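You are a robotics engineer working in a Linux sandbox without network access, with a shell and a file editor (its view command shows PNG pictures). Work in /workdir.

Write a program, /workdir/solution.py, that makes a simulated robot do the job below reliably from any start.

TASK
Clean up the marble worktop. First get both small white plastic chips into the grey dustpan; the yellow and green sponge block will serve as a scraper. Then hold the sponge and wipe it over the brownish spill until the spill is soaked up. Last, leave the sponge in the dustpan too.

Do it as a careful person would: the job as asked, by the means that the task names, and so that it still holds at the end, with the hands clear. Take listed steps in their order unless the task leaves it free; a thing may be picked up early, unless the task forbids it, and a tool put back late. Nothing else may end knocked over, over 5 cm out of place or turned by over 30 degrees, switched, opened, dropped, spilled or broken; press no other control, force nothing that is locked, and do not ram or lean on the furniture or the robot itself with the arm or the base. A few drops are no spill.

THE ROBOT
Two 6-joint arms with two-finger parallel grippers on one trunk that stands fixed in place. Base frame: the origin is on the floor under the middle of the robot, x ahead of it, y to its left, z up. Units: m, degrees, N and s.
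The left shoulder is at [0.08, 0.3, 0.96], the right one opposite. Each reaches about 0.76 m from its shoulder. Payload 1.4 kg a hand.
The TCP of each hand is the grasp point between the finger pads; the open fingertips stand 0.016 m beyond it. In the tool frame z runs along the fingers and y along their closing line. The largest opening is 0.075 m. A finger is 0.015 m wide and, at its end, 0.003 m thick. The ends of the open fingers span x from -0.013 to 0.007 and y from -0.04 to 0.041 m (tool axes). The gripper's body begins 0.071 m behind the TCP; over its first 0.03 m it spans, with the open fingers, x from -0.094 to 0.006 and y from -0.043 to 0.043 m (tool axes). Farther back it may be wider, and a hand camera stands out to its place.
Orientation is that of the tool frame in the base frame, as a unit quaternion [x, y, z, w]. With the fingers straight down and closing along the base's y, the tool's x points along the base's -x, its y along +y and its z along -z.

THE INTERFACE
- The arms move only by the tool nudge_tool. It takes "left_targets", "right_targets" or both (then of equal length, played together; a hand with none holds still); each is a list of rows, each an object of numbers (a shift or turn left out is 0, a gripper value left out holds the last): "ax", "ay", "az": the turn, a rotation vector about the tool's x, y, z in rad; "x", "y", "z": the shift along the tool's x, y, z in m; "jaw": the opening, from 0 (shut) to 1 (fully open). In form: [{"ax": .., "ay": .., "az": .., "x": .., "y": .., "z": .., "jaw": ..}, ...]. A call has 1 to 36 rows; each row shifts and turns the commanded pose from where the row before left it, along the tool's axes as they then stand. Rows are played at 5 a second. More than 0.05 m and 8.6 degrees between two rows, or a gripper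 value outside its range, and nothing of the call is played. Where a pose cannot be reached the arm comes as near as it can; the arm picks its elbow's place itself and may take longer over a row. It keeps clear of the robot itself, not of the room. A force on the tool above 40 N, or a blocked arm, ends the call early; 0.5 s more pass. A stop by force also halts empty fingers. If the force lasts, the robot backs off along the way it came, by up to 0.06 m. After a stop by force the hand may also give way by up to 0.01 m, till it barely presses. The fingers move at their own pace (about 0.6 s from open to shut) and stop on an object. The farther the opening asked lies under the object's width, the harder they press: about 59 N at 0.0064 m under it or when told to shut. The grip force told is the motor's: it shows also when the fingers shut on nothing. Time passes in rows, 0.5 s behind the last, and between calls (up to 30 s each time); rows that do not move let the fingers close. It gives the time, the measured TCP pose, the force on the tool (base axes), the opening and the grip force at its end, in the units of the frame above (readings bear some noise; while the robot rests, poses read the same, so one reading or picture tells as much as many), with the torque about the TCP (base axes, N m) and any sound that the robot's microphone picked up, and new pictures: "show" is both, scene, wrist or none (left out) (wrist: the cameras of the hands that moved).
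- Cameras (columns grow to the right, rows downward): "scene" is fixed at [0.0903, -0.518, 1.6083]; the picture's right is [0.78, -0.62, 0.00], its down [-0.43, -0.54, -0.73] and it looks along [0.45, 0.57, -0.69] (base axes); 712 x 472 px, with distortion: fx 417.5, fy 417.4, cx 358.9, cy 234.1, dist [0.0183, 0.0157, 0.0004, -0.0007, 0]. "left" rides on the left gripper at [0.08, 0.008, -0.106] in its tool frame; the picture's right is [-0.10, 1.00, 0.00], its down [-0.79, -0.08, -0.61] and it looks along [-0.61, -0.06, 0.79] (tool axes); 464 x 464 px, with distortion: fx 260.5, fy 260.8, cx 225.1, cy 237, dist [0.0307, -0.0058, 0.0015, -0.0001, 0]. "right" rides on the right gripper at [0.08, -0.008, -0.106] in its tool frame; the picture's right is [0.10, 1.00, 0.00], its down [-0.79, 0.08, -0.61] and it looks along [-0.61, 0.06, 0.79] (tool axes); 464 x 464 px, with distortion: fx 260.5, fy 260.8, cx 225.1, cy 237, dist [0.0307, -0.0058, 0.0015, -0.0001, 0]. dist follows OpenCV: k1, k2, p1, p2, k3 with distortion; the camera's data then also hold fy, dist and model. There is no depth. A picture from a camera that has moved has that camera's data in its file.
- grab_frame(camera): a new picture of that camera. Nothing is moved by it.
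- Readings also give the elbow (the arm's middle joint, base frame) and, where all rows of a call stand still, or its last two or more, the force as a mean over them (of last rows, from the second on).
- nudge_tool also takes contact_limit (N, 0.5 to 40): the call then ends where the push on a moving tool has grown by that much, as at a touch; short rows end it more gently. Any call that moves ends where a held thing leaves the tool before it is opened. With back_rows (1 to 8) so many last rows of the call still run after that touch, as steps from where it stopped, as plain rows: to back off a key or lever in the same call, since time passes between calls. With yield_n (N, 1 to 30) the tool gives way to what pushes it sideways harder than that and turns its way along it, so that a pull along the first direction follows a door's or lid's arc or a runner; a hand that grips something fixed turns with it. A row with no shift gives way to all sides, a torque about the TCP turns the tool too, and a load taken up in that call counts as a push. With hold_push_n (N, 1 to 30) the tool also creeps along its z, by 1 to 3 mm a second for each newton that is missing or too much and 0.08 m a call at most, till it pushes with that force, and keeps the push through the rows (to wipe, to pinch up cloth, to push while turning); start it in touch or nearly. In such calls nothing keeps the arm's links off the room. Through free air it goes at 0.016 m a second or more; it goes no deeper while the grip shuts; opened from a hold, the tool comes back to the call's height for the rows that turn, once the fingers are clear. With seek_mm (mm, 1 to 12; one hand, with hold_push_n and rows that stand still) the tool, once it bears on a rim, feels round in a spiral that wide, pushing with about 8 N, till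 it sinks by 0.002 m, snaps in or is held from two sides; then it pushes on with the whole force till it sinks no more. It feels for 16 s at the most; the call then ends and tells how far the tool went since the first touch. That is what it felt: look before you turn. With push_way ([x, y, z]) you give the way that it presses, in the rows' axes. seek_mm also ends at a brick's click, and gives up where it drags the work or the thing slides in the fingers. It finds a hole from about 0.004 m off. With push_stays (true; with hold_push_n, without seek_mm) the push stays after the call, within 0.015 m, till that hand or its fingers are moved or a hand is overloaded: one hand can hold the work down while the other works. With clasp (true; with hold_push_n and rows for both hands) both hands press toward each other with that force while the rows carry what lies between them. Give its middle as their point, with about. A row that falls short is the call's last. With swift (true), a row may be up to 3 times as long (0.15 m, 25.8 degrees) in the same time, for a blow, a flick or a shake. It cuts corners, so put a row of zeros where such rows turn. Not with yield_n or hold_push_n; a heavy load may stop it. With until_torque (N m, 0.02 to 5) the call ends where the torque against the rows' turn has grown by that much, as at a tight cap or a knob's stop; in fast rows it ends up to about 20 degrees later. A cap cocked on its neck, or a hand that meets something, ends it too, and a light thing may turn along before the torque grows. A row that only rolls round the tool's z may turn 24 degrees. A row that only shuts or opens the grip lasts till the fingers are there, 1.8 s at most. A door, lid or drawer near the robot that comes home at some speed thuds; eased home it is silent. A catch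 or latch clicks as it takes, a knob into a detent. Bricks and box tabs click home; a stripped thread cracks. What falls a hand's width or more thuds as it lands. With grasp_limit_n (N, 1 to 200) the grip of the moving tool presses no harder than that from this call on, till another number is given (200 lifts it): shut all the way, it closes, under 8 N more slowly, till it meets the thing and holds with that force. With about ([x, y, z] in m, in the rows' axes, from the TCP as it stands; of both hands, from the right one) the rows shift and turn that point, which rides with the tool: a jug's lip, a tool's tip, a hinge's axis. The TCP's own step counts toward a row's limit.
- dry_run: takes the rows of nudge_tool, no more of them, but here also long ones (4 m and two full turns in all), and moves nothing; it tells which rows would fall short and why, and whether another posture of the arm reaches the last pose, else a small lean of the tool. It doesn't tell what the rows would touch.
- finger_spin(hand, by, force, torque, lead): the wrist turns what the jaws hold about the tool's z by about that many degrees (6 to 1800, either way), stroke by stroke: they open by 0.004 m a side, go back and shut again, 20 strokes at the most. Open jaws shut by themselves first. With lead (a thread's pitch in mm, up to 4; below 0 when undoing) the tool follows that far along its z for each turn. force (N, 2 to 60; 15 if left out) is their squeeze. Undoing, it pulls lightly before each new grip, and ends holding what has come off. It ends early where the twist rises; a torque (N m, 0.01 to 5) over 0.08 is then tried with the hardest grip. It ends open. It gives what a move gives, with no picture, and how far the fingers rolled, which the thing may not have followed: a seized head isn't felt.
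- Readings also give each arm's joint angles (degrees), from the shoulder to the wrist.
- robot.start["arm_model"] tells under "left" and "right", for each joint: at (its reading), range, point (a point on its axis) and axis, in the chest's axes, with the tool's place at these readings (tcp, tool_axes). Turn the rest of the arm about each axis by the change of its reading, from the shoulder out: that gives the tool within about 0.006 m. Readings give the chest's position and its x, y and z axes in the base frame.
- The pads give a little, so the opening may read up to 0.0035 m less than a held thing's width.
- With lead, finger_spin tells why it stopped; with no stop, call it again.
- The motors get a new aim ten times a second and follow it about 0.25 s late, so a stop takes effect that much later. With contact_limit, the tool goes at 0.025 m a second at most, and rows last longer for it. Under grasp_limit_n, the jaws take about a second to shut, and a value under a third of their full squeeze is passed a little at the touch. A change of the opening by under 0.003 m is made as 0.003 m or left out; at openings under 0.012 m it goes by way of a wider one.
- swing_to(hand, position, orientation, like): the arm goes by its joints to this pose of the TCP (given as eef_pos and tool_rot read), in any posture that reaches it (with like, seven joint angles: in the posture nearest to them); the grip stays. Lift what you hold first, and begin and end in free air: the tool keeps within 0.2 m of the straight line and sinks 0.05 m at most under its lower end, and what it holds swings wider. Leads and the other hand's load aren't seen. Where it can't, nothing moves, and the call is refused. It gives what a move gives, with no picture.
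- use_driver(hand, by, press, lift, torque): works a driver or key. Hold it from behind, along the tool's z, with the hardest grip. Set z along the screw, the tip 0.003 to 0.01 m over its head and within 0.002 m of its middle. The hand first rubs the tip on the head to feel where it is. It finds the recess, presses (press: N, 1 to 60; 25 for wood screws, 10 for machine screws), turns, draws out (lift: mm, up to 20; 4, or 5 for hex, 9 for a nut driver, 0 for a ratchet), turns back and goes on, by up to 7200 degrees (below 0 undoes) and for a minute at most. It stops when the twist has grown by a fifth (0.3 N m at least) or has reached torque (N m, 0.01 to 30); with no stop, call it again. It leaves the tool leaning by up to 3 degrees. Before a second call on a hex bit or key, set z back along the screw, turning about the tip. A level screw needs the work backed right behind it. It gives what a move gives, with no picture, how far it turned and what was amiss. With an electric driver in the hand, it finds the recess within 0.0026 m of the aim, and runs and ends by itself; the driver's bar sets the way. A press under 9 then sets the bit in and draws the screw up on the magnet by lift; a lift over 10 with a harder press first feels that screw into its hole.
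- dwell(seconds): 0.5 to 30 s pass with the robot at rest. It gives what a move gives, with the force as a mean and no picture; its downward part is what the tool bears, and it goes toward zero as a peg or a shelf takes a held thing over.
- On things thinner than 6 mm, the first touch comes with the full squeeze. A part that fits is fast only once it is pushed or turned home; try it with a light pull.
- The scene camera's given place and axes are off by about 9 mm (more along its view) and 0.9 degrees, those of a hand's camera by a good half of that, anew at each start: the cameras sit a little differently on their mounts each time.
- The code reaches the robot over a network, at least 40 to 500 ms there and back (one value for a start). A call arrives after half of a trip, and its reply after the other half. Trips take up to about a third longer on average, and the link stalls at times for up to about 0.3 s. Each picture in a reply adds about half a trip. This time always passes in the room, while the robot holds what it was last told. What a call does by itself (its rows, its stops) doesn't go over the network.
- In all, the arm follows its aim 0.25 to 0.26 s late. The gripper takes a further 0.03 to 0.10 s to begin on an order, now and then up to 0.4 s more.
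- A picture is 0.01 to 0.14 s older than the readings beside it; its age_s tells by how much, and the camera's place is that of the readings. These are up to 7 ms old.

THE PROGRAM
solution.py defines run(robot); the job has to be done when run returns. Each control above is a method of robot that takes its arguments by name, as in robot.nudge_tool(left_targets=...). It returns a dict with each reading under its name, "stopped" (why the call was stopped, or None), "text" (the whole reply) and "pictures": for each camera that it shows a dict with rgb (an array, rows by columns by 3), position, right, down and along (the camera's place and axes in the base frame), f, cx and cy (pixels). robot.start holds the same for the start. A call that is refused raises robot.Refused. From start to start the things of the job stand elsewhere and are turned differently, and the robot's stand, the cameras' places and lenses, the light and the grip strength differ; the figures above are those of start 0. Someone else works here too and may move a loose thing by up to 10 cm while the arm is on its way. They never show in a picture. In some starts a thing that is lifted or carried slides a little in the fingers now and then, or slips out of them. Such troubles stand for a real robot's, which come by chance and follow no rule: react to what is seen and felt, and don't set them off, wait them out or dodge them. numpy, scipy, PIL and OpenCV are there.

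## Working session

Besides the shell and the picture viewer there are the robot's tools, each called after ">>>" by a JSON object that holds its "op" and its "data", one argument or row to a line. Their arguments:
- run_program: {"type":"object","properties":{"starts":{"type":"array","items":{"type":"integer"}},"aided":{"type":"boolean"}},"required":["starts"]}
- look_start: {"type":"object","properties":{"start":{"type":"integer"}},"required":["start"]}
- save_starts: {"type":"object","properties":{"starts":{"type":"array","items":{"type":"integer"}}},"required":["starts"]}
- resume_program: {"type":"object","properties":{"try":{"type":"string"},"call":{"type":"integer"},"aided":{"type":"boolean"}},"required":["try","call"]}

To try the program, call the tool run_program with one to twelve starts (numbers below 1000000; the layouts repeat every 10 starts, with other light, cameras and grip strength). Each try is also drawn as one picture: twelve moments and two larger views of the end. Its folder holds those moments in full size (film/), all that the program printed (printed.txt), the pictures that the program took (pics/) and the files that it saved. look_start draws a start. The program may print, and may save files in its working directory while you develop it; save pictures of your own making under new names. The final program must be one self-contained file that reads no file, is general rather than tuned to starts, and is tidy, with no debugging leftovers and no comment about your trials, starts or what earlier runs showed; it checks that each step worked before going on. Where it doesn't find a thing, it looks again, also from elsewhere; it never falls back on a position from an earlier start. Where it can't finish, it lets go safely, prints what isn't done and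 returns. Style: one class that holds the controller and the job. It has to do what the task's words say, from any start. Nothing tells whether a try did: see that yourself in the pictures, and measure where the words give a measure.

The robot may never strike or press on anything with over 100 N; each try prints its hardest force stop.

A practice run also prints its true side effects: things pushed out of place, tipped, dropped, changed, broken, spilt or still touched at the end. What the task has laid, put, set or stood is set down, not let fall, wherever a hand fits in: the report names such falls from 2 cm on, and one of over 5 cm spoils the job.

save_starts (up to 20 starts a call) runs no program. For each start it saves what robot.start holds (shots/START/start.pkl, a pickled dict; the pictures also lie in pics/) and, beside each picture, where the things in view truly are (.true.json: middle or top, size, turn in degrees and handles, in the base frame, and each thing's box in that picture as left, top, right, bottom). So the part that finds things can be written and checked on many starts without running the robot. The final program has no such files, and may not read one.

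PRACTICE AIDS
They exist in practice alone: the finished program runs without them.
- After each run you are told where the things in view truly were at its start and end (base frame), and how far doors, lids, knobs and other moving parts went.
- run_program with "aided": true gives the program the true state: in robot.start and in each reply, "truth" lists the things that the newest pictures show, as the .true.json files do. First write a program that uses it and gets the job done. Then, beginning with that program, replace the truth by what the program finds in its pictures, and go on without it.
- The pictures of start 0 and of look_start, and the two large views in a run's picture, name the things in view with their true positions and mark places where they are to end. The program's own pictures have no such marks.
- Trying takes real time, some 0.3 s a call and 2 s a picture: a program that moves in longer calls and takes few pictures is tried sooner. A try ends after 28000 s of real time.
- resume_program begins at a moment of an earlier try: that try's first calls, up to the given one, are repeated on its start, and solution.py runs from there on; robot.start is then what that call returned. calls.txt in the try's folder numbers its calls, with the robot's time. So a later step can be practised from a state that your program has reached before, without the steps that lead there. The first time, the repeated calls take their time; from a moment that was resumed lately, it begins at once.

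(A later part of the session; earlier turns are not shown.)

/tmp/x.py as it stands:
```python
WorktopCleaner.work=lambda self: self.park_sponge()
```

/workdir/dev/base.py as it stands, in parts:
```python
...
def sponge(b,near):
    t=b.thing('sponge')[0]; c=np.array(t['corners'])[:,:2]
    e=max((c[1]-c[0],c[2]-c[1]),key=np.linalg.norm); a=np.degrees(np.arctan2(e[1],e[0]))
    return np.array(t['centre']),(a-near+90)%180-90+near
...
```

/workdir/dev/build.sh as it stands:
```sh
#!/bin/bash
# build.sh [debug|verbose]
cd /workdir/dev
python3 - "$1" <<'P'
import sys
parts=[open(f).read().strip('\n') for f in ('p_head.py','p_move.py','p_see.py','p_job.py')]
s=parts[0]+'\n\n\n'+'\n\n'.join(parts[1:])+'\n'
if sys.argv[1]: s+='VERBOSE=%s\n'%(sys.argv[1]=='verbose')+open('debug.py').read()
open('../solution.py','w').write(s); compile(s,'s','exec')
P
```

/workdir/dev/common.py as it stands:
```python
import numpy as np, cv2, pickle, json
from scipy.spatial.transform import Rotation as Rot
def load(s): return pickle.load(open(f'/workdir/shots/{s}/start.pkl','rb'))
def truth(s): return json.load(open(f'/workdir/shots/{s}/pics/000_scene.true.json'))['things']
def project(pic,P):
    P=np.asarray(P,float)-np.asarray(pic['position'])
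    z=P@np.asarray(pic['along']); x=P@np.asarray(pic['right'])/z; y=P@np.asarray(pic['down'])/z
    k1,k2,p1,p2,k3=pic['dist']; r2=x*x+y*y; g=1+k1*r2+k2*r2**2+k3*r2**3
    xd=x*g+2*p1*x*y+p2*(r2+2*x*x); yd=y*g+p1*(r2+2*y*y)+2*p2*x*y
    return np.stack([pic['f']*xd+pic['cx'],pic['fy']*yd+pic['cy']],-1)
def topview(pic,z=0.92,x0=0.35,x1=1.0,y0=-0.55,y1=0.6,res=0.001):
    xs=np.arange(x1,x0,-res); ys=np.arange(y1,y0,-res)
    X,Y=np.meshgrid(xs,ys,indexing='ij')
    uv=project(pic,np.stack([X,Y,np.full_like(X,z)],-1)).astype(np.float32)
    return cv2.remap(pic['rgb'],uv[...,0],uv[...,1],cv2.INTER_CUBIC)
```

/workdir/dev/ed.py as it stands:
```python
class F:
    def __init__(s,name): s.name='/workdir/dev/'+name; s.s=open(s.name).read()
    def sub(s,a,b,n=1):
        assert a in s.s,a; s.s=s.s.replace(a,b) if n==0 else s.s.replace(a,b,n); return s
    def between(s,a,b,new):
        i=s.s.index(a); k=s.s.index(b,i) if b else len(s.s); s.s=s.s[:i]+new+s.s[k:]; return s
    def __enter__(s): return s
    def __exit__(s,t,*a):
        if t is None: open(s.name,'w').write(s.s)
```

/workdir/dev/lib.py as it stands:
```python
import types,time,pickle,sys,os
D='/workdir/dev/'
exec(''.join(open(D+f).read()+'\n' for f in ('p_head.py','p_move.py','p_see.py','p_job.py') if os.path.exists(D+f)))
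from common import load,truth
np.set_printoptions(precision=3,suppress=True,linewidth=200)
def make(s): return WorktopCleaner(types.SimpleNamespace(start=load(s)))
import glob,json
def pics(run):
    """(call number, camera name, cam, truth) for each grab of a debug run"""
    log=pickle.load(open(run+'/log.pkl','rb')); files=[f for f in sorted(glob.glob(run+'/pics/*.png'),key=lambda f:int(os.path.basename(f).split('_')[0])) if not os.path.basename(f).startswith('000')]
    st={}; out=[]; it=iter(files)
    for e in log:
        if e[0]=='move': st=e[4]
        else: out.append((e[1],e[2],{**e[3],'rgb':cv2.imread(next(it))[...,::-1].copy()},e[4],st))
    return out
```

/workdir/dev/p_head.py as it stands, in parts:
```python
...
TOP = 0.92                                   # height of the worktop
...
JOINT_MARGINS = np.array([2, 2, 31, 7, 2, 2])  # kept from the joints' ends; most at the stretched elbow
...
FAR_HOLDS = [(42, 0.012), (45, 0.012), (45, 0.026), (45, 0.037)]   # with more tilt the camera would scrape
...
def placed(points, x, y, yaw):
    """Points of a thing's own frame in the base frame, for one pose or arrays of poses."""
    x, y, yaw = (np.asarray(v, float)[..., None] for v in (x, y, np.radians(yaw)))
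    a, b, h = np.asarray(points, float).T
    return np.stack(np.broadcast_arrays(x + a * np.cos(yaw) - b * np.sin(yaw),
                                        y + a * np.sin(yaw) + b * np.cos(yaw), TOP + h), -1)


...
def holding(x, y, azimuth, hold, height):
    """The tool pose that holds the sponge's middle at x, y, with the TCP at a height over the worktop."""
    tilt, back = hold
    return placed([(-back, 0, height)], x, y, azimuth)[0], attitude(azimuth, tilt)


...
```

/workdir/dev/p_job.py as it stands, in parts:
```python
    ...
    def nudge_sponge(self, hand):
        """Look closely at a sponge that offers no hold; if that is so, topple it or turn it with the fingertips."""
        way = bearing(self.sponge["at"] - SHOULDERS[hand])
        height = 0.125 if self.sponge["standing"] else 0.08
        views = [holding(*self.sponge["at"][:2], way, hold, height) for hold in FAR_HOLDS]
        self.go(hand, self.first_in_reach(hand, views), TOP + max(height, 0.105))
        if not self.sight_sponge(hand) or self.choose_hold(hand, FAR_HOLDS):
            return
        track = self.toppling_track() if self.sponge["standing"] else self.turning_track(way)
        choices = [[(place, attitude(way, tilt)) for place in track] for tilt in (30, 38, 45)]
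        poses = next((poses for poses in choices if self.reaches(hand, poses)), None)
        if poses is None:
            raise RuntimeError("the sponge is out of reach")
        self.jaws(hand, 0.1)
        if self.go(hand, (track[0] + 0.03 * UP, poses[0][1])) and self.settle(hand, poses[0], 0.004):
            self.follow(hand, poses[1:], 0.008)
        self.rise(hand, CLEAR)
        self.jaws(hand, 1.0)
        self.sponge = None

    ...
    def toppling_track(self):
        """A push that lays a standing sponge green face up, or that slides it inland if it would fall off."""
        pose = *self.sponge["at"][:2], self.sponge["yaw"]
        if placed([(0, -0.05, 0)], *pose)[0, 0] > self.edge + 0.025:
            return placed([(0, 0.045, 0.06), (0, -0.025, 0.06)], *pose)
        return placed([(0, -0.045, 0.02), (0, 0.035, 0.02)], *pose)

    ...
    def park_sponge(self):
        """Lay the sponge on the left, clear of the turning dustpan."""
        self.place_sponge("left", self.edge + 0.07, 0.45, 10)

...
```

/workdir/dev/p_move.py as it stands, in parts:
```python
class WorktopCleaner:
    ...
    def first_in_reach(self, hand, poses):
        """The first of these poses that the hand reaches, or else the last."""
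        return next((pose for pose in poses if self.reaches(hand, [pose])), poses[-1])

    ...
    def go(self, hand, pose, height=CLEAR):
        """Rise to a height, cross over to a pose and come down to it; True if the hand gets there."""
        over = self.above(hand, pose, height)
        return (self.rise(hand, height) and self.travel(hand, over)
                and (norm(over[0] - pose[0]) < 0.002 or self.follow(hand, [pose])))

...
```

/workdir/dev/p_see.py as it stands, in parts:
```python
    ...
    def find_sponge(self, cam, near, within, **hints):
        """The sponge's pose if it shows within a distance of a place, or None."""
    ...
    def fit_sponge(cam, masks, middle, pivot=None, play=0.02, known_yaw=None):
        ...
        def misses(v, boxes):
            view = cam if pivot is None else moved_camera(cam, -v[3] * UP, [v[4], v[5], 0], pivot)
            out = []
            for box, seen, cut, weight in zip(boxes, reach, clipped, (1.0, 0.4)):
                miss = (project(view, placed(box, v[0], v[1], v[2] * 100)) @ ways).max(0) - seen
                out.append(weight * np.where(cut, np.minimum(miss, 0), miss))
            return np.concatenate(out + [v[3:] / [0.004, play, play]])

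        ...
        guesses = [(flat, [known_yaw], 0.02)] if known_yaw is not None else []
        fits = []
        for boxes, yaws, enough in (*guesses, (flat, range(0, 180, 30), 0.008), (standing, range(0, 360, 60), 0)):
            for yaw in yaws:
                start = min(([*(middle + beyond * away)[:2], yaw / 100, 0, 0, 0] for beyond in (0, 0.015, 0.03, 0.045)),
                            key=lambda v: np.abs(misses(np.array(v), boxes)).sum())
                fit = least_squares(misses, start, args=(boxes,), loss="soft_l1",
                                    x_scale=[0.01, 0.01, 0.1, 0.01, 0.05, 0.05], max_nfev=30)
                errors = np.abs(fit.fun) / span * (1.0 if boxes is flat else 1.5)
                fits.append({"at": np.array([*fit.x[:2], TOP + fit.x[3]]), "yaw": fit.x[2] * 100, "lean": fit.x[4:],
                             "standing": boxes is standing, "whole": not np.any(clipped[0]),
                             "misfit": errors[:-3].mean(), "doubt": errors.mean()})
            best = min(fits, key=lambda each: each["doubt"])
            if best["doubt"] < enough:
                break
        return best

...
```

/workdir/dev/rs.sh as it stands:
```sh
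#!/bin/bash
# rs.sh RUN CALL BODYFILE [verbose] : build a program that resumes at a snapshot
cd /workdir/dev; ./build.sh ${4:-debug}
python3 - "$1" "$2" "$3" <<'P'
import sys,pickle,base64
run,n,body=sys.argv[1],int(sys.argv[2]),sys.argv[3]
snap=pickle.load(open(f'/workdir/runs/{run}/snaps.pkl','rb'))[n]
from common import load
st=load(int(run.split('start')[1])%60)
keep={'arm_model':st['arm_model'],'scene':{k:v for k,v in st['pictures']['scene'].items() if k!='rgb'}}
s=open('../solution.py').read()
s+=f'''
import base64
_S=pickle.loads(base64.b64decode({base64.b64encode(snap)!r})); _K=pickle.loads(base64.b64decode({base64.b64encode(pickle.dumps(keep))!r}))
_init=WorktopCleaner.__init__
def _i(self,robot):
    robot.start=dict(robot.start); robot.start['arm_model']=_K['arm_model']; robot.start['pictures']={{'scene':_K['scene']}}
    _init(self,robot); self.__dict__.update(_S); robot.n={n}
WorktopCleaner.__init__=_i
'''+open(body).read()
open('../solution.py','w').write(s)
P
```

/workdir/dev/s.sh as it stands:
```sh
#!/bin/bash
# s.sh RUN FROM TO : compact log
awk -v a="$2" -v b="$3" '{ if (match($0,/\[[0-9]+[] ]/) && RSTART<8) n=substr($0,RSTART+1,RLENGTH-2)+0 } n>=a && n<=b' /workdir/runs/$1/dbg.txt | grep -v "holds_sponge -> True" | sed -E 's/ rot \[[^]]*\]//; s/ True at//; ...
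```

```bash
cd /workdir/dev; ./s.sh 034_start0 0 140 | sed -E 's/lean=\[[^]]*\]//' | head -60; ls ../runs/034_start0/pics | head -20
```

```text
[82 0s] lay_sponge left 0.5163 0.45 10
 [82 0s] take_sponge left ((36, 0.012), (42, 0.012), (30, 0.012), (22, 0.012))
 [82 0s] locate_sponge left
 T corner [0.648, -0.13, 0.928] 149.0 0 [0.92, 0.936]
 T dustpa [0.628, 0.04, 0.952] -180.0 0 [0.92, 0.984] C=[0.567 0.04 0.952]
 T corner [0.648, -0.298, 0.928] 171.0 0 [0.92, 0.936]
 T sponge [0.467, 0.651, 0.953] 0.985
 [83] sponge_in -> None 
 [84] l [0.164 0.525 1.07] err [-1. -3. 0.] F [-0.1, -3.6, -4.5] w 0.0749
 [85] l [0.437 0.403 1.09] err [1. 3. 5.] F [-6.7, -2.0, -6.2] w 0.0749
 [86] sponge_in -> {at=[0.491 0.644 0.92], yaw=256.2, , standing=True, whole=False, misfit=0.02966, doubt=0.02791} 
 [86 109s] nudge_sponge left
 [87] l [0.483 0.634 1.044] err [1. -3. -1.] F [-7.2, -6.6, -5.0] w 0.0749
 [88] sight_sponge -> {at=[0.516 0.66 0.963], yaw=50.78, , standing=False, whole=True, misfit=0.02121, doubt=0.02548} 
 [89] l [0.486 0.635 1.028] err [1. 3. 3.] F [-2.8, -1.3, -0.8] w 0.0749
 [90] l [0.495 0.64 1.002] err [-2. -1. 2.] F [-3.3, -2.5, -0.3] w 0.0749
 [91] l [0.497 0.641 0.993] err [0. 0. -2.] F [5.2, 4.1, 2.9] w 0.0749
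 T sponge [0.467, 0.651, 0.952] 0.985
 [92] sight_sponge -> {at=[0.514 0.62 0.945], yaw=25.61, , standing=False, whole=True, misfit=0.02428, doubt=0.02878} 
 [93] l [0.479 0.625 1.015] err [5. 3. -10.] F [8.9, 6.6, 4.1] w 0.0749
 [94] l [0.49 0.604 1.02] err [-1. -2. -5.] F [-4.5, -4.6, -4.7] w 0.0749
 [95] l [0.501 0.612 1.012] err [-2. -3. 12.] F [-9.8, -8.3, -6.1] w 0.0749
 [96] l [0.504 0.616 1.] err [1. 1. 5.] F [5.9, 3.1, 4.0] w 0.0749
 T sponge [0.467, 0.649, 0.953] 0.985
 [97] sight_sponge -> {at=[0.497 0.657 0.942], yaw=54.53, , standing=False, whole=True, misfit=0.03316, doubt=0.03436} 
 [98] l [0.493 0.61 1.009] err [1. 2. -16.] F [8.4, 6.1, 3.8] w 0.0749
 [99] l [0.491 0.607 1.028] err [-1. -0. 3.] F [6.1, 4.4, 2.5] w 0.0749
 [100] l [0.478 0.636 1.034] err [-0. -2. 9.] F [4.5, 4.0, 3.9] w 0.0749
 [101] l [0.488 0.644 1.002] err [-2. -3. 2.] F [2.1, 1.2, 1.8] w 0.0749
 [102] l [0.49 0.648 0.995] err [0. 1. -0.] F [1.5, 1.0, 1.3] w 0.0749
 [103] sight_sponge -> {at=[0.468 0.648 0.917], yaw=-79.55, , standing=True, whole=True, misfit=0.02183, doubt=0.02159} 
 [103 126s] nudge_sponge left
 [104] l [0.47 0.632 1.031] err [3. 3. -14.] F [0.9, 0.5, -2.9] w 0.0749
 [105] l [0.466 0.628 1.05] err [-1. -1. 5.] F [-0.6, -0.2, -0.7] w 0.0749
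 [106] l [0.458 0.642 1.043] err [-1. 1. -2.] F [-0.7, -1.9, -0.8] w 0.0749
 [107] sight_sponge -> {at=[0.504 0.657 0.972], yaw=46.17, , standing=False, whole=True, misfit=0.02841, doubt=0.03207} 
 [108] l [0.471 0.629 1.036] err [-1. -1. 11.] F [3.1, 2.7, 2.7] w 0.0749
 [109] l [0.496 0.648 1.] err [0. 0. -0.] F [3.1, 2.6, 2.9] w 0.0749
 [110] l [0.497 0.65 0.989] err [1. 2. -6.] F [2.9, 3.0, 2.6] w 0.0749
 T sponge [0.467, 0.649, 0.952] 0.985
 [111] sight_sponge -> {at=[0.514 0.628 0.942], yaw=18.77, , standing=False, whole=True, misfit=0.03353, doubt=0.03547} 
 [112] l [0.475 0.633 1.021] err [1. 1. -4.] F [10.3, 7.7, 5.1] w 0.0749
 [113] l [0.489 0.61 1.031] err [-2. -5. 6.] F [-5.5, -5.9, -4.4] w 0.0749
 [114] l [0.502 0.623 1.] err [-1. -1. -0.] F [-3.2, -2.7, -1.0] w 0.0749
 [115] l [0.505 0.625 0.99] err [2. 1. -5.] F [10.0, 8.1, 3.6] w 0.0749
 T sponge [0.466, 0.648, 0.953] 0.985
 [116] sight_sponge -> {at=[0.487 0.657 0.942], yaw=50.08, , standing=False, whole=True, misfit=0.03493, doubt=0.03548} 
 [117] l [0.484 0.609 1.024] err [2. 2. -1.] F [4.3, 2.3, 0.9] w 0.0749
 [118] l [0.465 0.637 1.029] err [-3. -2. 4.] F [-5.2, -4.2, -3.2] w 0.0749
 [119] l [0.478 0.648 1.007] err [-2. 0. 7.] F [-0.8, 0.2, 2.8] w 0.0749
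 [120] l [0.479 0.65 0.993] err [-1. 2. -2.] F [5.3, 3.7, 3.2] w 0.0749
 T sponge [0.467, 0.648, 0.952] 0.985
 [121] sight_sponge -> {at=[0.502 0.64 0.951], yaw=26.61, , standing=False, whole=True, misfit=0.03006, doubt=0.0314} 
Stopped: the hand can't get over the sponge.
[122] l [0.469 0.641 1.008] err [1. 1. -17.] F [3.8, 3.2, 0.2] w 0.0749
[123] l [0.468 0.639 1.032] err [0. -2. 7.] F [8.7, 6.7, 4.8] w 0.0749
[124] l [0.167 0.53 1.027] err [1. 4. 2.] F [2.3, 2.3, 1.9] w 0.0749
Not done: scrape the chips into the dustpan and put it back; wipe up the spill; leave the sponge in the dustpan.
mounts {'left': array([-0.004, -0.005, 0.001]), 'right': array([-0.006, -0.001, 0.002])} leans {'left': array([-0.384, -2.373, 0.295]), 'right': array
100_scene.json
100_scene.png
103_left.json
103_left.png
106_left.json
106_left.png
110_left.json
110_left.png
116_left.json
116_left.png
123_left.json
123_left.png
127_left.json
127_left.png
132_left.json
132_left.png
138_left.json
138_left.png
143_left.json
143_left.png
```

```bash
cd /workdir/dev; python3 - <<'E'
import cv2,numpy as np
ims=[cv2.imread(f'../runs/034_start0/pics/{n}_left.png') for n in (103,106,110,116,123,127)]
cv2.imwrite('/tmp/v.png',cv2.resize(np.vstack([np.hstack(ims[:3]),np.hstack(ims[3:])]),None,fx=0.8,fy=0.8))
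E
```

```text
(no output)
```

View /tmp/v.png

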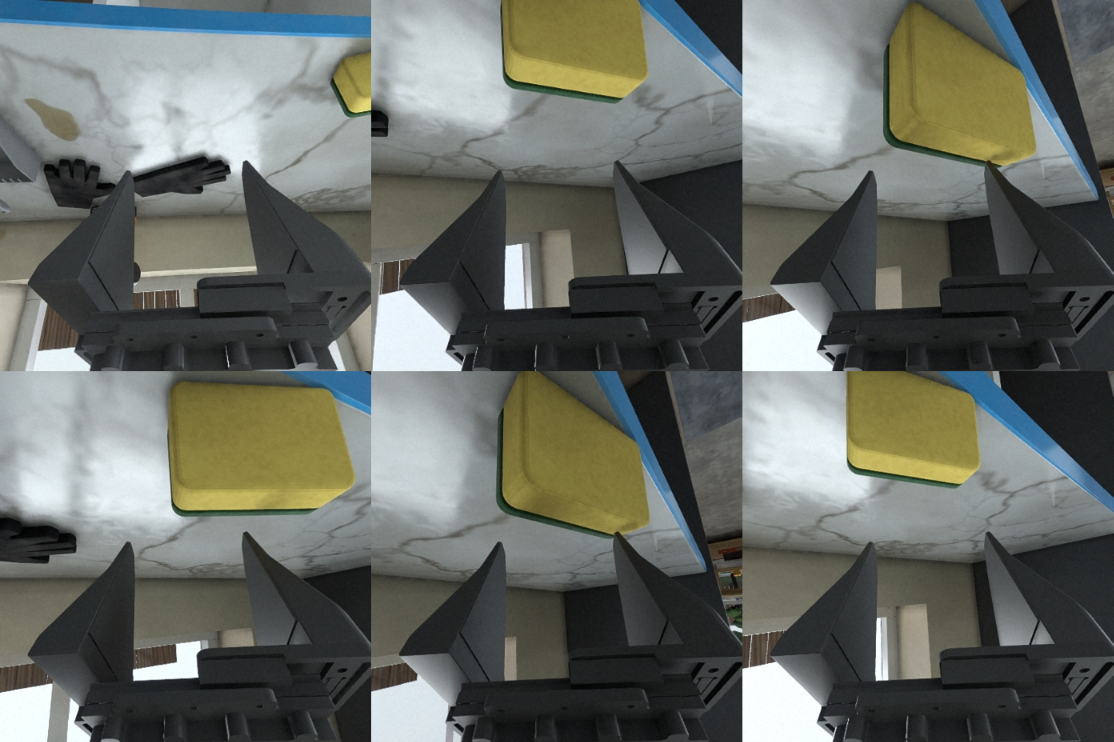

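```bash
cd /workdir/dev; cp p_see.py /tmp/p_see_old.py; python3 - <<'E'
from ed import F
with F('p_see.py') as f:
    f.sub('''            out = []
            for box, seen, cut, weight in zip(boxes, reach, clipped, (1.0, 0.4)):
''','''            # The green layer of a standing sponge may be mostly hidden behind the yellow one.
            cuts, weights = (clipped, (1.0, 0.4)) if boxes is flat else ((True, clipped[1]), (1.0, 1.0))
            out = []
            for box, seen, cut, weight in zip(boxes, reach, cuts, weights):
''')
with F('p_job.py') as f:
    f.sub('''        height = 0.125 if self.sponge["standing"] else 0.08
        views = [holding(*self.sponge["at"][:2], way, hold, height) for hold in FAR_HOLDS]
        self.go(hand, self.first_in_reach(hand, views), TOP + max(height, 0.105))
''','''        back, height = (0.05, 0.115) if self.sponge["standing"] else (0.025, 0.08)
        views = [holding(*self.sponge["at"][:2], way, (tilt, back), height) for tilt in (30, 38, 45)]
        self.go(hand, self.first_in_reach(hand, views))
''')
E
cat > t31.py <<'E'
from lib import *
from multiprocessing import Pool
def one(run):
    out=[]; j=make(0); txt=open(run+'/dbg.txt').read()
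    import re
    calls=set(map(int,re.findall(r"\[(\d+)\] (?:sight_sponge|sponge_in)",txt)))
    P=pics(run) if '034' not in run else None
    if P is None:
        log=[e for e in pickle.load(open(run+'/log.pkl','rb'))]; files=sorted(glob.glob(run+'/pics/*.png'),key=lambda f:int(os.path.basename(f).split('_')[0])); n=sum(e[0]=='pic' for e in log); it=iter(files[-n:]); P=[]; st={}
        for e in log:
            if e[0]=='move': st=e[4]
            else: P.append((e[1],e[2],{**e[3],'rgb':cv2.imread(next(it))[...,::-1].copy()},e[4],st))
    for n,name,cam,tr,st in P:
        t=[x for x in tr or [] if x['name']=='sponge']
        if n not in calls or not t: continue
        c=np.array(t[0]['centre']); standing=c[2]>0.95
        hints={} if name=='scene' else {'pivot':np.array(st[name+'_eef_pos'])}
        s=j.find_sponge(cam,np.r_[c[:2],TOP],0.2,**hints)
        if standing or not s or s['standing'] or s['doubt']>0.008: out.append(f"{os.path.basename(run)} {n} {name} true_standing={standing} "+(f"{s['standing']} err {((s['at']-c)[:2]*1000).round()} yaw {s['yaw']:.0f} doubt {s['doubt']:.3f}" if s else 'None'))
    return out
with Pool(2) as p: print('\n'.join(sum(p.map(one,sorted(sum((glob.glob(f'/workdir/runs/{a}*') for a in sys.argv[1:]),[]))),[])))
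E
time python3 t31.py 034 033_start0 029 020
```

```text
020_start33 118 scene true_standing=False False err [ -1. -27.] yaw 165 doubt 0.012
020_start33 125 scene true_standing=False False err [ -1. -28.] yaw 167 doubt 0.012
020_start33 328 scene true_standing=False False err [  0. -35.] yaw 157 doubt 0.009
020_start41 35 scene true_standing=False False err [ 9. 34.] yaw 31 doubt 0.009
020_start41 47 scene true_standing=False False err [ 9. 34.] yaw 31 doubt 0.009
020_start41 168 scene true_standing=False False err [ 7. 19.] yaw 154 doubt 0.016
020_start41 175 scene true_standing=False False err [ 7. 19.] yaw -23 doubt 0.015
020_start41 392 scene true_standing=False False err [ 8. 29.] yaw 0 doubt 0.014
020_start49 129 scene true_standing=False False err [-18.  -8.] yaw 165 doubt 0.008
020_start49 136 scene true_standing=False False err [-18.  -8.] yaw 165 doubt 0.008
020_start51 120 scene true_standing=False False err [-22.   6.] yaw 146 doubt 0.008
020_start51 127 scene true_standing=False False err [-22.   6.] yaw 147 doubt 0.008
029_start42 329 scene true_standing=False False err [-9.  7.] yaw -17 doubt 0.011
029_start47 20 scene true_standing=False False err [ 17. -12.] yaw 197 doubt 0.010
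029_start47 32 scene true_standing=False False err [ 17. -12.] yaw 17 doubt 0.011
029_start47 339 scene true_standing=False False err [ 26. -48.] yaw 169 doubt 0.011
029_start61 120 scene true_standing=False False err [ 11. -18.] yaw 146 doubt 0.011
029_start61 127 scene true_standing=False False err [ 11. -18.] yaw 146 doubt 0.011
029_start69 114 scene true_standing=False False err [ 1. 10.] yaw 164 doubt 0.009
029_start69 121 scene true_standing=False False err [ 1. 10.] yaw -16 doubt 0.009
029_start69 318 scene true_standing=False True err [1. 3.] yaw 1 doubt 0.012
033_start0 25 scene true_standing=False False err [ 5. 37.] yaw 57 doubt 0.009
033_start0 37 scene true_standing=False False err [ 5. 37.] yaw 57 doubt 0.009
033_start0 82 scene true_standing=True None
033_start0 85 left true_standing=True True err [ 2. -6.] yaw -82 doubt 0.002
033_start0 88 left true_standing=True True err [-2. -4.] yaw 285 doubt 0.002
033_start0 91 left true_standing=True None
033_start0 94 scene true_standing=True None
033_start0 97 left true_standing=True True err [ 3. -8.] yaw 274 doubt 0.002
033_start0 100 left true_standing=True True err [-1. -3.] yaw -75 doubt 0.003
033_start0 103 left true_standing=True None
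033_start0 106 scene true_standing=True None
033_start0 109 left true_standing=True True err [10. 12.] yaw -71 doubt 0.005
033_start0 112 left true_standing=True True err [-2. -3.] yaw 285 doubt 0.003
033_start0 115 left true_standing=True None
033_start0 118 scene true_standing=True None
033_start0 121 left true_standing=True True err [ 3. -5.] yaw -83 doubt 0.002
033_start0 124 left true_standing=True True err [-3. -3.] yaw 285 doubt 0.003
033_start0 127 left true_standing=True None
034_start0 83 scene true_standing=True None
034_start0 86 left true_standing=True True err [ 2. -8.] yaw 274 doubt 0.002
034_start0 88 left true_standing=True True err [-0. -2.] yaw -75 doubt 0.001
034_start0 92 left true_standing=True True err [-0. -2.] yaw -75 doubt 0.003
034_start0 97 left true_standing=True True err [-1. -0.] yaw 286 doubt 0.002
034_start0 103 left true_standing=True True err [-4. -2.] yaw 285 doubt 0.002
034_start0 107 left true_standing=True True err [-4. -5.] yaw -73 doubt 0.001
034_start0 111 left true_standing=True True err [-1. -3.] yaw 287 doubt 0.003
034_start0 116 left true_standing=True True err [-2.  0.] yaw -73 doubt 0.001
034_start0 121 left true_standing=True True err [-2. -4.] yaw -73 doubt 0.002
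real	1m2.597s
user	1m58.415s
sys	0m2.715s
```

```bash
cd /workdir/dev; sed -i 's/(1.0 if boxes is flat else 1.5)/(1.0 if boxes is flat else 2.5)/' p_see.py; ./rs.sh 033_start0 82 /tmp/x.py
```

```text
(no output)
```

>>> {"op": "resume_program", "data": {
  "try": "033_start0",
  "call": 81,
  "aided": true
}}

```text
start 0: the program ran to its end; ended at 137 s after 22 calls; force stops 0; side effects: grout sponge tipped; picture: runs/035_start0/film.png
truly, at the start (base frame, m): corner block middle [0.648, -0.13, 0.928], turned 149.0 degrees; dustpan middle [0.628, 0.04, 0.952], turned -180.0 degrees; corner block middle [0.648, -0.298, 0.928], turned 171.0 degrees; sponge middle [0.528, 0.438, 0.936]; top near drawer runner middle [0.705, -0.356, 0.818], slid to 0.0 (shut 0.0, open 0.4)
truly, at the end (base frame, m): corner block middle [0.648, -0.13, 0.928], turned 149.0 degrees; dustpan middle [0.628, 0.04, 0.952], turned -180.0 degrees; corner block middle [0.648, -0.298, 0.928], turned 171.0 degrees; sponge middle [0.53, 0.668, 0.953]
truly, parts that move: top near drawer runner slides from 0 (shut) to 400 (open) mm: 0 at the start, 0 to 0 on the way, 0 at the end
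undone 3 {'take_sponge': 1, 'lay_sponge': 1, 'scrape_once': 0, 'lift_pan_along': 0, 'wipe ': 0, 'holds_sponge -> False': 0, 'locate_sponge': 2, 'nudge_sponge': 2} !! 0 ['Stopped: the sponge is out of reach.', 'Not done: scrape the chips into the dustpan and put it back; wipe up the spill; leave the sponge in the dustpan.']
```

```bash
cd /workdir/dev; ./s.sh 035_start0 0 240 | sed -E 's/lean=\[[^]]*\]//' | grep -vE "\] l \[" | head -50
```

```text
[82 0s] lay_sponge left 0.5163 0.45 10
 [82 0s] take_sponge left ((36, 0.012), (42, 0.012), (30, 0.012), (22, 0.012))
 [82 0s] locate_sponge left
 T corner [0.648, -0.13, 0.928] 149.0 0 [0.92, 0.936]
 T dustpa [0.628, 0.04, 0.952] -180.0 0 [0.92, 0.984] C=[0.567 0.04 0.952]
 T corner [0.648, -0.298, 0.928] 171.0 0 [0.92, 0.936]
 T sponge [0.467, 0.651, 0.953] 0.985
 [83] sponge_in -> None 
 [86] sponge_in -> {at=[0.467 0.636 0.92], yaw=288.5, , standing=True, whole=False, misfit=0.01293, doubt=0.01217} 
 [86 109s] nudge_sponge left
 [88] sight_sponge -> {at=[0.473 0.647 0.92], yaw=285.1, , standing=True, whole=True, misfit=0.002823, doubt=0.003519} 
 [89] jaws -> 0.0074 
 [96] jaws -> 0.0749 
 [96 124s] locate_sponge left
 T sponge [0.53, 0.668, 0.953] 0.985
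 [98] sponge_in -> None 
 [101] sponge_in -> {at=[0.535 0.651 0.92], yaw=-82.1, , standing=True, whole=False, misfit=0.004044, doubt=0.003806} 
 [101 131s] nudge_sponge left
 [103] sight_sponge -> {at=[0.538 0.664 0.92], yaw=285.7, , standing=True, whole=True, misfit=0.002705, doubt=0.002998} 
Stopped: the sponge is out of reach.
Not done: scrape the chips into the dustpan and put it back; wipe up the spill; leave the sponge in the dustpan.
mounts {'left': array([-0.004, -0.005, 0.001]), 'right': array([-0.006, -0.001, 0.002])} leans {'left': array([1.001, -2.636, -0.611]), 'right': array
```

```bash
cd /workdir/dev; python3 - <<'E'
from ed import F
with F('p_job.py') as f:
    f.between('''        if placed([(0, -0.05, 0)]''','    def in_reach_of_pan','''        if placed([(0, -0.05, 0)], *pose)[0, 0] > self.edge + 0.015:
            return placed([(0, 0.04, 0.06), (0, -0.025, 0.06)], *pose)
        return placed([(0, -0.045, 0.02), (0, 0.02, 0.02)], *pose)

''')
E
cat > /tmp/x.py <<'E'
WorktopCleaner.work=lambda self: self.park_sponge()
_tt=WorktopCleaner.toppling_track
WorktopCleaner.toppling_track=lambda self: _tt(self)+[0,-0.018,0]*(_tt(self)[:1,2:]>TOP+0.05)
JOINT_MARGINS[2]=15
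E
./rs.sh 033_start0 82 /tmp/x.py
```

```text
(no output)
```

>>> {"op": "resume_program", "data": {
  "try": "033_start0",
  "call": 81,
  "aided": true
}}

```text
start 0: the program ran to its end; ended at 256 s after 107 calls; force stops 0; side effects: grout sponge tipped; picture: runs/036_start0/film.png
truly, at the start (base frame, m): corner block middle [0.648, -0.13, 0.928], turned 149.0 degrees; dustpan middle [0.628, 0.04, 0.952], turned -180.0 degrees; corner block middle [0.648, -0.298, 0.928], turned 171.0 degrees; sponge middle [0.528, 0.438, 0.936]; top near drawer runner middle [0.705, -0.356, 0.818], slid to 0.0 (shut 0.0, open 0.4)
truly, at the end (base frame, m): corner block middle [0.648, -0.13, 0.928], turned 149.0 degrees; dustpan middle [0.628, 0.04, 0.952], turned -180.0 degrees; corner block middle [0.648, -0.298, 0.928], turned 171.0 degrees; sponge middle [0.515, 0.665, 0.936]
truly, parts that move: top near drawer runner slides from 0 (shut) to 400 (open) mm: 0 at the start, 0 to 0 on the way, 0 at the end
undone 3 {'take_sponge': 1, 'lay_sponge': 1, 'scrape_once': 0, 'lift_pan_along': 0, 'wipe ': 0, 'holds_sponge -> False': 0, 'locate_sponge': 6, 'nudge_sponge': 5} !! 1 ["Stopped: the hand can't get over the sponge.", 'Not done: scrape the chips into the dustpan and put it back; wipe up the spill; leave the sponge in the dustpan.']
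```

```bash
cd /workdir/dev; ./s.sh 036_start0 0 240 | sed -E 's/lean=\[[^]]*\]//' | grep -vE "\] l \[" | tail -n +7 | head -40
```

```text
 T sponge [0.467, 0.651, 0.953] 0.985
 [83] sponge_in -> None 
 [86] sponge_in -> {at=[0.467 0.636 0.92], yaw=288.5, , standing=True, whole=False, misfit=0.01293, doubt=0.01217} 
 [86 109s] nudge_sponge left
 [88] sight_sponge -> {at=[0.473 0.647 0.92], yaw=285.1, , standing=True, whole=True, misfit=0.002823, doubt=0.003519} 
 [89] jaws -> 0.0074 
 [96] l False at [0.469 0.635 0.993] err [6. 1. -32.] F [5.3, 3.3, 0.2] w 0.0074
 [98] jaws -> 0.0749 
 [98 125s] locate_sponge left
 T sponge [0.515, 0.665, 0.936] 0.952
 [100] sponge_in -> None 
 [103] sponge_in -> {at=[0.495 0.627 0.92], yaw=110.5, , standing=False, whole=False, misfit=0.02868, doubt=0.02699} 
 [103 132s] nudge_sponge left
 [106] sight_sponge -> {at=[0.532 0.673 0.908], yaw=120.2, , standing=True, whole=True, misfit=0.04187, doubt=0.04153} 
 [107] jaws -> 0.007 
 [115] jaws -> 0.0749 
 [115 149s] locate_sponge left
 [117] sponge_in -> None 
 [120] sponge_in -> {at=[0.499 0.631 0.92], yaw=90.52, , standing=False, whole=False, misfit=0.03167, doubt=0.02981} 
 [124] sight_sponge -> {at=[0.518 0.671 0.893], yaw=108.1, , standing=False, whole=True, misfit=0.03935, doubt=0.03819} 
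 [124 162s] nudge_sponge left
 [128] sight_sponge -> {at=[0.523 0.667 0.902], yaw=117.3, , standing=True, whole=True, misfit=0.03351, doubt=0.03331} 
 [129] jaws -> 0.0082 
 [136] jaws -> 0.0749 
 [136 179s] locate_sponge left
 [138] sponge_in -> None 
 [141] sponge_in -> {at=[0.497 0.627 0.92], yaw=110.1, , standing=False, whole=False, misfit=0.0297, doubt=0.02795} 
 [141 186s] nudge_sponge left
 [144] sight_sponge -> {at=[0.538 0.676 0.916], yaw=123.4, , standing=True, whole=True, misfit=0.04498, doubt=0.04432} 
 [145] jaws -> 0.0082 
 [151] l False at [0.546 0.664 0.998] err [2. 1. -27.] F [-0.4, 0.7, -3.1] w 0.0082
 [152] l False at [0.543 0.663 1.06] err [-1. -1. 35.] F [-4.4, -1.6, 1.3] w 0.0082
 [153] jaws -> 0.0749 
 [153 204s] locate_sponge left
 !! 154 None ['left hand out of reach, approached as far as the arm can: row 1 (row 1: the arm is stretched; short by 0.031 m and 5.0 degrees)', "left
 [154] l False at [0.545 0.663 1.049] err [379. 137. 24.] F [3.5, 2.2, -0.8] w 0.0749
 [156] sponge_in -> None 
 [159] sponge_in -> {at=[0.501 0.631 0.92], yaw=90.83, , standing=False, whole=False, misfit=0.03382, doubt=0.03183} 
 [163] sight_sponge -> {at=[0.521 0.673 0.899], yaw=109.3, , standing=False, whole=True, misfit=0.03956, doubt=0.03818} 
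 [163 218s] nudge_sponge left
```

```bash
cd /workdir/dev; python3 - <<'E'
from ed import F
with F('p_job.py') as f:
    f.between('    def toppling_track(','    def in_reach_of_pan','''    def toppling_track(self):
        """A push at the top of a standing sponge that lays it green face up."""
        track = placed([(0, 0.04, 0.06), (0, -0.025, 0.06), (0, -0.05, 0)], *self.sponge["at"][:2], self.sponge["yaw"])
        if track[-1, 0] < self.edge + 0.015:
            raise RuntimeError("the sponge stands on its side, too near the edge to be toppled")
        return track[:2]

''')
E
./build.sh; awk 'length>120' ../solution.py; python3 -m pyflakes ../solution.py 2>&1 | head; ./build.sh debug
```

```text
python3.13: No module named pyflakes
```

>>> {"op": "run_program", "data": {
  "starts": [49,59,69,79,51,71,50,52,54,56,57,58],
  "aided": true
}}

```text
start 49: the program ran to its end; ended at 586 s after 329 calls; force stops 0; side effects: none; picture: runs/037_start49/film.png
truly, at the start (base frame, m): corner block middle [0.597, -0.217, 0.928], turned -141.0 degrees; dustpan middle [0.628, -0.06, 0.952], turned -180.0 degrees; corner block middle [0.63, -0.27, 0.928], turned -66.0 degrees; sponge middle [0.526, 0.254, 0.936]; work glove middle [0.746, 0.323, 0.929]
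truly, at the end (base frame, m): corner block middle [0.605, -0.078, 0.932], turned 83.0 degrees; dustpan middle [0.624, -0.069, 0.952], turned -179.0 degrees; corner block middle [0.58, -0.066, 0.932], turned 3.0 degrees; sponge middle [0.546, -0.01, 0.94]
truly, parts that move: worktop drill direction switch slides from -4 (shut) to 4 (open) mm: 4 at the start, 4 to 4 on the way, 4 at the end; worktop drill trigger slides from 0 (shut) to 7 (open) mm: -0 at the start, -0 to -0 on the way, -0 at the end
undone 0 {'take_sponge': 5, 'lay_sponge': 5, 'scrape_once': 2, 'lift_pan_along': 4, 'wipe ': 2, 'holds_sponge -> False': 0, 'locate_sponge': 1, 'nudge_sponge': 0} !! 2 []

start 59: the program ran to its end; ended at 630 s after 394 calls; force stops 0; side effects: none; picture: runs/037_start59/film.png
truly, at the start (base frame, m): corner block middle [0.597, -0.217, 0.928], turned -141.0 degrees; dustpan middle [0.628, -0.06, 0.952], turned -180.0 degrees; corner block middle [0.63, -0.27, 0.928], turned -66.0 degrees; sponge middle [0.526, 0.254, 0.936]; work glove middle [0.746, 0.323, 0.929]
truly, at the end (base frame, m): corner block middle [0.58, -0.079, 0.94], turned 39.0 degrees; dustpan middle [0.633, -0.071, 0.955], turned 180.0 degrees; corner block middle [0.468, -0.135, 0.928], turned 78.0 degrees; sponge middle [0.559, -0.01, 0.95]
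truly, parts that move: worktop drill direction switch slides from -4 (shut) to 4 (open) mm: 4 at the start, 4 to 4 on the way, 4 at the end; worktop drill trigger slides from 0 (shut) to 7 (open) mm: -0 at the start, -0 to -0 on the way, -0 at the end; middle near drawer runner slides from 0 (shut) to 400 (open) mm: 0 at the start, 0 to 0 on the way, 0 at the end
undone 0 {'take_sponge': 6, 'lay_sponge': 6, 'scrape_once': 4, 'lift_pan_along': 4, 'wipe ': 2, 'holds_sponge -> False': 0, 'locate_sponge': 1, 'nudge_sponge': 0} !! 4 []

start 69: the program ran to its end; ended at 577 s after 324 calls; force stops 0; side effects: none; picture: runs/037_start69/film.png
truly, at the start (base frame, m): corner block middle [0.597, -0.217, 0.928], turned -141.0 degrees; dustpan middle [0.628, -0.06, 0.952], turned -180.0 degrees; corner block middle [0.63, -0.27, 0.928], turned -66.0 degrees; sponge middle [0.526, 0.254, 0.936]; work glove middle [0.746, 0.323, 0.929]
truly, at the end (base frame, m): corner block middle [0.581, -0.073, 0.932], turned 99.0 degrees; dustpan middle [0.629, -0.069, 0.952], turned 179.0 degrees; corner block middle [0.576, -0.046, 0.932], turned 28.0 degrees; sponge middle [0.546, -0.115, 0.941]
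truly, parts that move: worktop drill direction switch slides from -4 (shut) to 4 (open) mm: 4 at the start, 4 to 4 on the way, 4 at the end; worktop drill trigger slides from 0 (shut) to 7 (open) mm: -0 at the start, -0 to -0 on the way, -0 at the end
undone 0 {'take_sponge': 5, 'lay_sponge': 5, 'scrape_once': 2, 'lift_pan_along': 4, 'wipe ': 2, 'holds_sponge -> False': 0, 'locate_sponge': 1, 'nudge_sponge': 0} !! 2 []

start 79: the program ran to its end; ended at 631 s after 368 calls; force stops 0; side effects: none; picture: runs/037_start79/film.png
truly, at the start (base frame, m): corner block middle [0.597, -0.217, 0.928], turned -141.0 degrees; dustpan middle [0.628, -0.06, 0.952], turned -180.0 degrees; corner block middle [0.63, -0.27, 0.928], turned -66.0 degrees; sponge middle [0.526, 0.254, 0.936]; work glove middle [0.746, 0.323, 0.929]
truly, at the end (base frame, m): corner block middle [0.585, -0.061, 0.932], turned 121.0 degrees; dustpan middle [0.628, -0.064, 0.952], turned 179.0 degrees; corner block middle [0.581, -0.086, 0.932], turned -59.0 degrees; sponge middle [0.55, -0.004, 0.94]
truly, parts that move: worktop drill direction switch slides from -4 (shut) to 4 (open) mm: 4 at the start, 4 to 4 on the way, 4 at the end; worktop drill trigger slides from 0 (shut) to 7 (open) mm: -0 at the start, -0 to -0 on the way, -0 at the end
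undone 0 {'take_sponge': 5, 'lay_sponge': 5, 'scrape_once': 4, 'lift_pan_along': 4, 'wipe ': 2, 'holds_sponge -> False': 0, 'locate_sponge': 1, 'nudge_sponge': 0} !! 2 []

start 51: the program ran to its end; ended at 635 s after 340 calls; force stops 0; side effects: none; picture: runs/037_start51/film.png
truly, at the start (base frame, m): corner block middle [0.636, -0.285, 0.928], turned 59.0 degrees; dustpan middle [0.678, -0.06, 0.952], turned -180.0 degrees; corner block middle [0.546, -0.377, 0.928], turned 39.0 degrees; sponge middle [0.571, 0.269, 0.936]; work glove middle [0.796, 0.323, 0.929]; work glove middle [0.83, -0.23, 0.929]
truly, at the end (base frame, m): corner block middle [0.617, -0.082, 0.932], turned -83.0 degrees; dustpan middle [0.667, -0.065, 0.952], turned 180.0 degrees; corner block middle [0.599, -0.073, 0.932], turned -83.0 degrees; sponge middle [0.582, 0.007, 0.941]
truly, parts that move: worktop drill direction switch slides from -4 (shut) to 4 (open) mm: 4 at the start, 4 to 4 on the way, 4 at the end; worktop drill trigger slides from 0 (shut) to 7 (open) mm: -0 at the start, -0 to -0 on the way, -0 at the end; top near drawer runner slides from 0 (shut) to 400 (open) mm: 0 at the start, 0 to 0 on the way, 0 at the end
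undone 0 {'take_sponge': 5, 'lay_sponge': 5, 'scrape_once': 2, 'lift_pan_along': 4, 'wipe ': 2, 'holds_sponge -> False': 0, 'locate_sponge': 1, 'nudge_sponge': 0} !! 2 []

start 71: the program ran to its end; ended at 569 s after 346 calls; force stops 0; side effects: none; picture: runs/037_start71/film.png
truly, at the start (base frame, m): corner block middle [0.636, -0.285, 0.928], turned 59.0 degrees; dustpan middle [0.678, -0.06, 0.952], turned -180.0 degrees; corner block middle [0.546, -0.377, 0.928], turned 39.0 degrees; sponge middle [0.571, 0.269, 0.936]; top near drawer runner middle [0.755, -0.456, 0.818], slid to 0.0 (shut 0.0, open 0.4); work glove middle [0.796, 0.323, 0.929]; work glove middle [0.83, -0.23, 0.929]
truly, at the end (base frame, m): corner block middle [0.591, -0.057, 0.932], turned -68.0 degrees; dustpan middle [0.677, -0.064, 0.952], turned -179.0 degrees; corner block middle [0.613, -0.079, 0.932], turned -93.0 degrees; sponge middle [0.613, 0.003, 0.94]
truly, parts that move: top near drawer runner slides from 0 (shut) to 400 (open) mm: 0 at the start, 0 to 0 on the way, 0 at the end; worktop drill direction switch slides from -4 (shut) to 4 (open) mm: 4 at the start, 4 to 4 on the way, 4 at the end; worktop drill trigger slides from 0 (shut) to 7 (open) mm: -0 at the start, -0 to -0 on the way, -0 at the end
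undone 0 {'take_sponge': 5, 'lay_sponge': 5, 'scrape_once': 2, 'lift_pan_along': 4, 'wipe ': 2, 'holds_sponge -> False': 0, 'locate_sponge': 1, 'nudge_sponge': 0} !! 5 []

start 50: the program ran to its end; ended at 489 s after 333 calls; force stops 0; side effects: none; picture: runs/037_start50/film.png
truly, at the start (base frame, m): corner block middle [0.648, -0.13, 0.928], turned 149.0 degrees; dustpan middle [0.628, 0.04, 0.952], turned -180.0 degrees; corner block middle [0.648, -0.298, 0.928], turned 171.0 degrees; sponge middle [0.528, 0.438, 0.936]; top near drawer runner middle [0.705, -0.356, 0.818], slid to 0.0 (shut 0.0, open 0.4)
truly, at the end (base frame, m): corner block middle [0.568, 0.047, 0.932], turned 115.0 degrees; dustpan middle [0.625, 0.028, 0.952], turned 180.0 degrees; corner block middle [0.581, 0.056, 0.932], turned 115.0 degrees; sponge middle [0.554, -0.018, 0.94]
truly, parts that move: top near drawer runner slides from 0 (shut) to 400 (open) mm: 0 at the start, 0 to 0 on the way, 0 at the end; worktop drill trigger slides from 0 (shut) to 7 (open) mm: -0 at the start, -0 to -0 on the way, -0 at the end; worktop drill direction switch slides from -4 (shut) to 4 (open) mm: 4 at the start, 4 to 4 on the way, 4 at the end
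undone 0 {'take_sponge': 5, 'lay_sponge': 5, 'scrape_once': 2, 'lift_pan_along': 4, 'wipe ': 2, 'holds_sponge -> False': 0, 'locate_sponge': 1, 'nudge_sponge': 0} !! 1 []

start 52: the program ran to its end; ended at 495 s after 333 calls; force stops 0; side effects: none; picture: runs/037_start52/film.png
truly, at the start (base frame, m): corner block middle [0.584, -0.17, 0.928], turned 69.0 degrees; dustpan middle [0.628, -0.01, 0.952], turned -180.0 degrees; corner block middle [0.619, -0.295, 0.928], turned -41.0 degrees; sponge middle [0.587, 0.327, 0.936]; work glove middle [0.746, 0.373, 0.929]
truly, at the end (base frame, m): corner block middle [0.57, -0.011, 0.932], turned 93.0 degrees; dustpan middle [0.615, -0.027, 0.952], turned 180.0 degrees; corner block middle [0.553, 0.006, 0.932], turned -89.0 degrees; sponge middle [0.526, -0.061, 0.942]
truly, parts that move: worktop drill trigger slides from 0 (shut) to 7 (open) mm: -0 at the start, -0 to -0 on the way, -0 at the end; worktop drill direction switch slides from -4 (shut) to 4 (open) mm: 4 at the start, 4 to 4 on the way, 4 at the end
undone 0 {'take_sponge': 5, 'lay_sponge': 5, 'scrape_once': 2, 'lift_pan_along': 4, 'wipe ': 2, 'holds_sponge -> False': 0, 'locate_sponge': 1, 'nudge_sponge': 0} !! 4 []

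start 54: the program ran to its end; ended at 492 s after 328 calls; force stops 0; side effects: none; picture: runs/037_start54/film.png
truly, at the start (base frame, m): corner block middle [0.48, -0.227, 0.928], turned -73.0 degrees; dustpan middle [0.628, -0.01, 0.952], turned -180.0 degrees; corner block middle [0.595, -0.157, 0.928], turned 168.0 degrees; sponge middle [0.565, 0.408, 0.936]; work glove middle [0.746, 0.373, 0.929]
truly, at the end (base frame, m): corner block middle [0.553, 0.025, 0.932], turned -92.0 degrees; dustpan middle [0.617, -0.019, 0.952], turned 178.0 degrees; corner block middle [0.636, -0.069, 0.931], turned 45.0 degrees; sponge middle [0.538, -0.031, 0.94]
truly, parts that move: worktop drill direction switch slides from -4 (shut) to 4 (open) mm: 4 at the start, 4 to 4 on the way, 4 at the end; worktop drill trigger slides from 0 (shut) to 7 (open) mm: -0 at the start, -0 to -0 on the way, -0 at the end; top near drawer runner slides from 0 (shut) to 400 (open) mm: 0 at the start, 0 to 0 on the way, 0 at the end
undone 0 {'take_sponge': 5, 'lay_sponge': 5, 'scrape_once': 2, 'lift_pan_along': 4, 'wipe ': 2, 'holds_sponge -> False': 0, 'locate_sponge': 1, 'nudge_sponge': 0} !! 0 []

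start 56: the program ran to its end; ended at 618 s after 346 calls; force stops 0; side effects: none; picture: runs/037_start56/film.png
truly, at the start (base frame, m): corner block middle [0.658, -0.285, 0.928], turned -128.0 degrees; dustpan middle [0.628, -0.01, 0.952], turned -180.0 degrees; corner block middle [0.463, -0.243, 0.928], turned -43.0 degrees; sponge middle [0.576, 0.402, 0.936]; work glove middle [0.746, 0.373, 0.929]
truly, at the end (base frame, m): corner block middle [0.578, -0.014, 0.932], turned 88.0 degrees; dustpan middle [0.622, -0.014, 0.952], turned 177.0 degrees; corner block middle [0.565, 0.022, 0.932], turned -94.0 degrees; sponge middle [0.538, -0.058, 0.941]
truly, parts that move: worktop drill direction switch slides from -4 (shut) to 4 (open) mm: 4 at the start, 4 to 4 on the way, 4 at the end; worktop drill trigger slides from 0 (shut) to 7 (open) mm: -0 at the start, -0 to -0 on the way, -0 at the end; top near drawer runner slides from 0 (shut) to 400 (open) mm: 0 at the start, 0 to 0 on the way, 0 at the end
undone 0 {'take_sponge': 5, 'lay_sponge': 5, 'scrape_once': 2, 'lift_pan_along': 4, 'wipe ': 2, 'holds_sponge -> False': 0, 'locate_sponge': 1, 'nudge_sponge': 1} !! 3 []

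start 57: the program ran to its end; ended at 581 s after 335 calls; force stops 0; side effects: none; picture: runs/037_start57/film.png
truly, at the start (base frame, m): corner block middle [0.47, -0.252, 0.928], turned -84.0 degrees; dustpan middle [0.628, -0.01, 0.952], turned -180.0 degrees; corner block middle [0.532, -0.324, 0.928], turned -94.0 degrees; sponge middle [0.561, 0.324, 0.936]; work glove middle [0.746, 0.373, 0.929]
truly, at the end (base frame, m): corner block middle [0.574, -0.008, 0.932], turned -97.0 degrees; dustpan middle [0.632, -0.018, 0.952], turned -180.0 degrees; corner block middle [0.59, -0.005, 0.932], turned -96.0 degrees; sponge middle [0.544, -0.078, 0.942]
truly, parts that move: worktop drill direction switch slides from -4 (shut) to 4 (open) mm: 4 at the start, 4 to 4 on the way, 4 at the end; worktop drill trigger slides from 0 (shut) to 7 (open) mm: -0 at the start, -0 to -0 on the way, -0 at the end; top near drawer runner slides from 0 (shut) to 400 (open) mm: 0 at the start, 0 to 0 on the way, 0 at the end
undone 0 {'take_sponge': 5, 'lay_sponge': 5, 'scrape_once': 2, 'lift_pan_along': 4, 'wipe ': 2, 'holds_sponge -> False': 0, 'locate_sponge': 1, 'nudge_sponge': 0} !! 3 []

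start 58: the program ran to its end; ended at 598 s after 360 calls; force stops 0; side effects: dustpan was pushed out of place; picture: runs/037_start58/film.png
truly, at the start (base frame, m): corner block middle [0.52, -0.132, 0.928], turned 75.0 degrees; dustpan middle [0.628, 0.04, 0.952], turned -180.0 degrees; corner block middle [0.544, -0.175, 0.928], turned 11.0 degrees; sponge middle [0.496, 0.41, 0.936]; top near drawer runner middle [0.705, -0.356, 0.818], slid to 0.0 (shut 0.0, open 0.4)
truly, at the end (base frame, m): corner block middle [0.438, 0.183, 0.932], turned 32.0 degrees; dustpan middle [0.522, 0.104, 0.952], turned -148.0 degrees; corner block middle [0.475, 0.072, 0.932], turned -51.0 degrees; sponge middle [0.512, 0.451, 0.936]
truly, parts that move: top near drawer runner slides from 0 (shut) to 400 (open) mm: 0 at the start, 0 to 0 on the way, 0 at the end; worktop drill trigger slides from 0 (shut) to 7 (open) mm: -0 at the start, -0 to -0 on the way, -0 at the end; worktop drill direction switch slides from -4 (shut) to 4 (open) mm: 4 at the start, 4 to 4 on the way, 4 at the end
undone 3 {'take_sponge': 4, 'lay_sponge': 4, 'scrape_once': 2, 'lift_pan_along': 12, 'wipe ': 0, 'holds_sponge -> False': 0, 'locate_sponge': 0, 'nudge_sponge': 0} !! 2 ["Stopped: the dustpan can't be brought to its place.", 'Not done: scrape the chips into the dustpan and put it back; wipe up the spill; leave the sponge in the dustpan.']
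```

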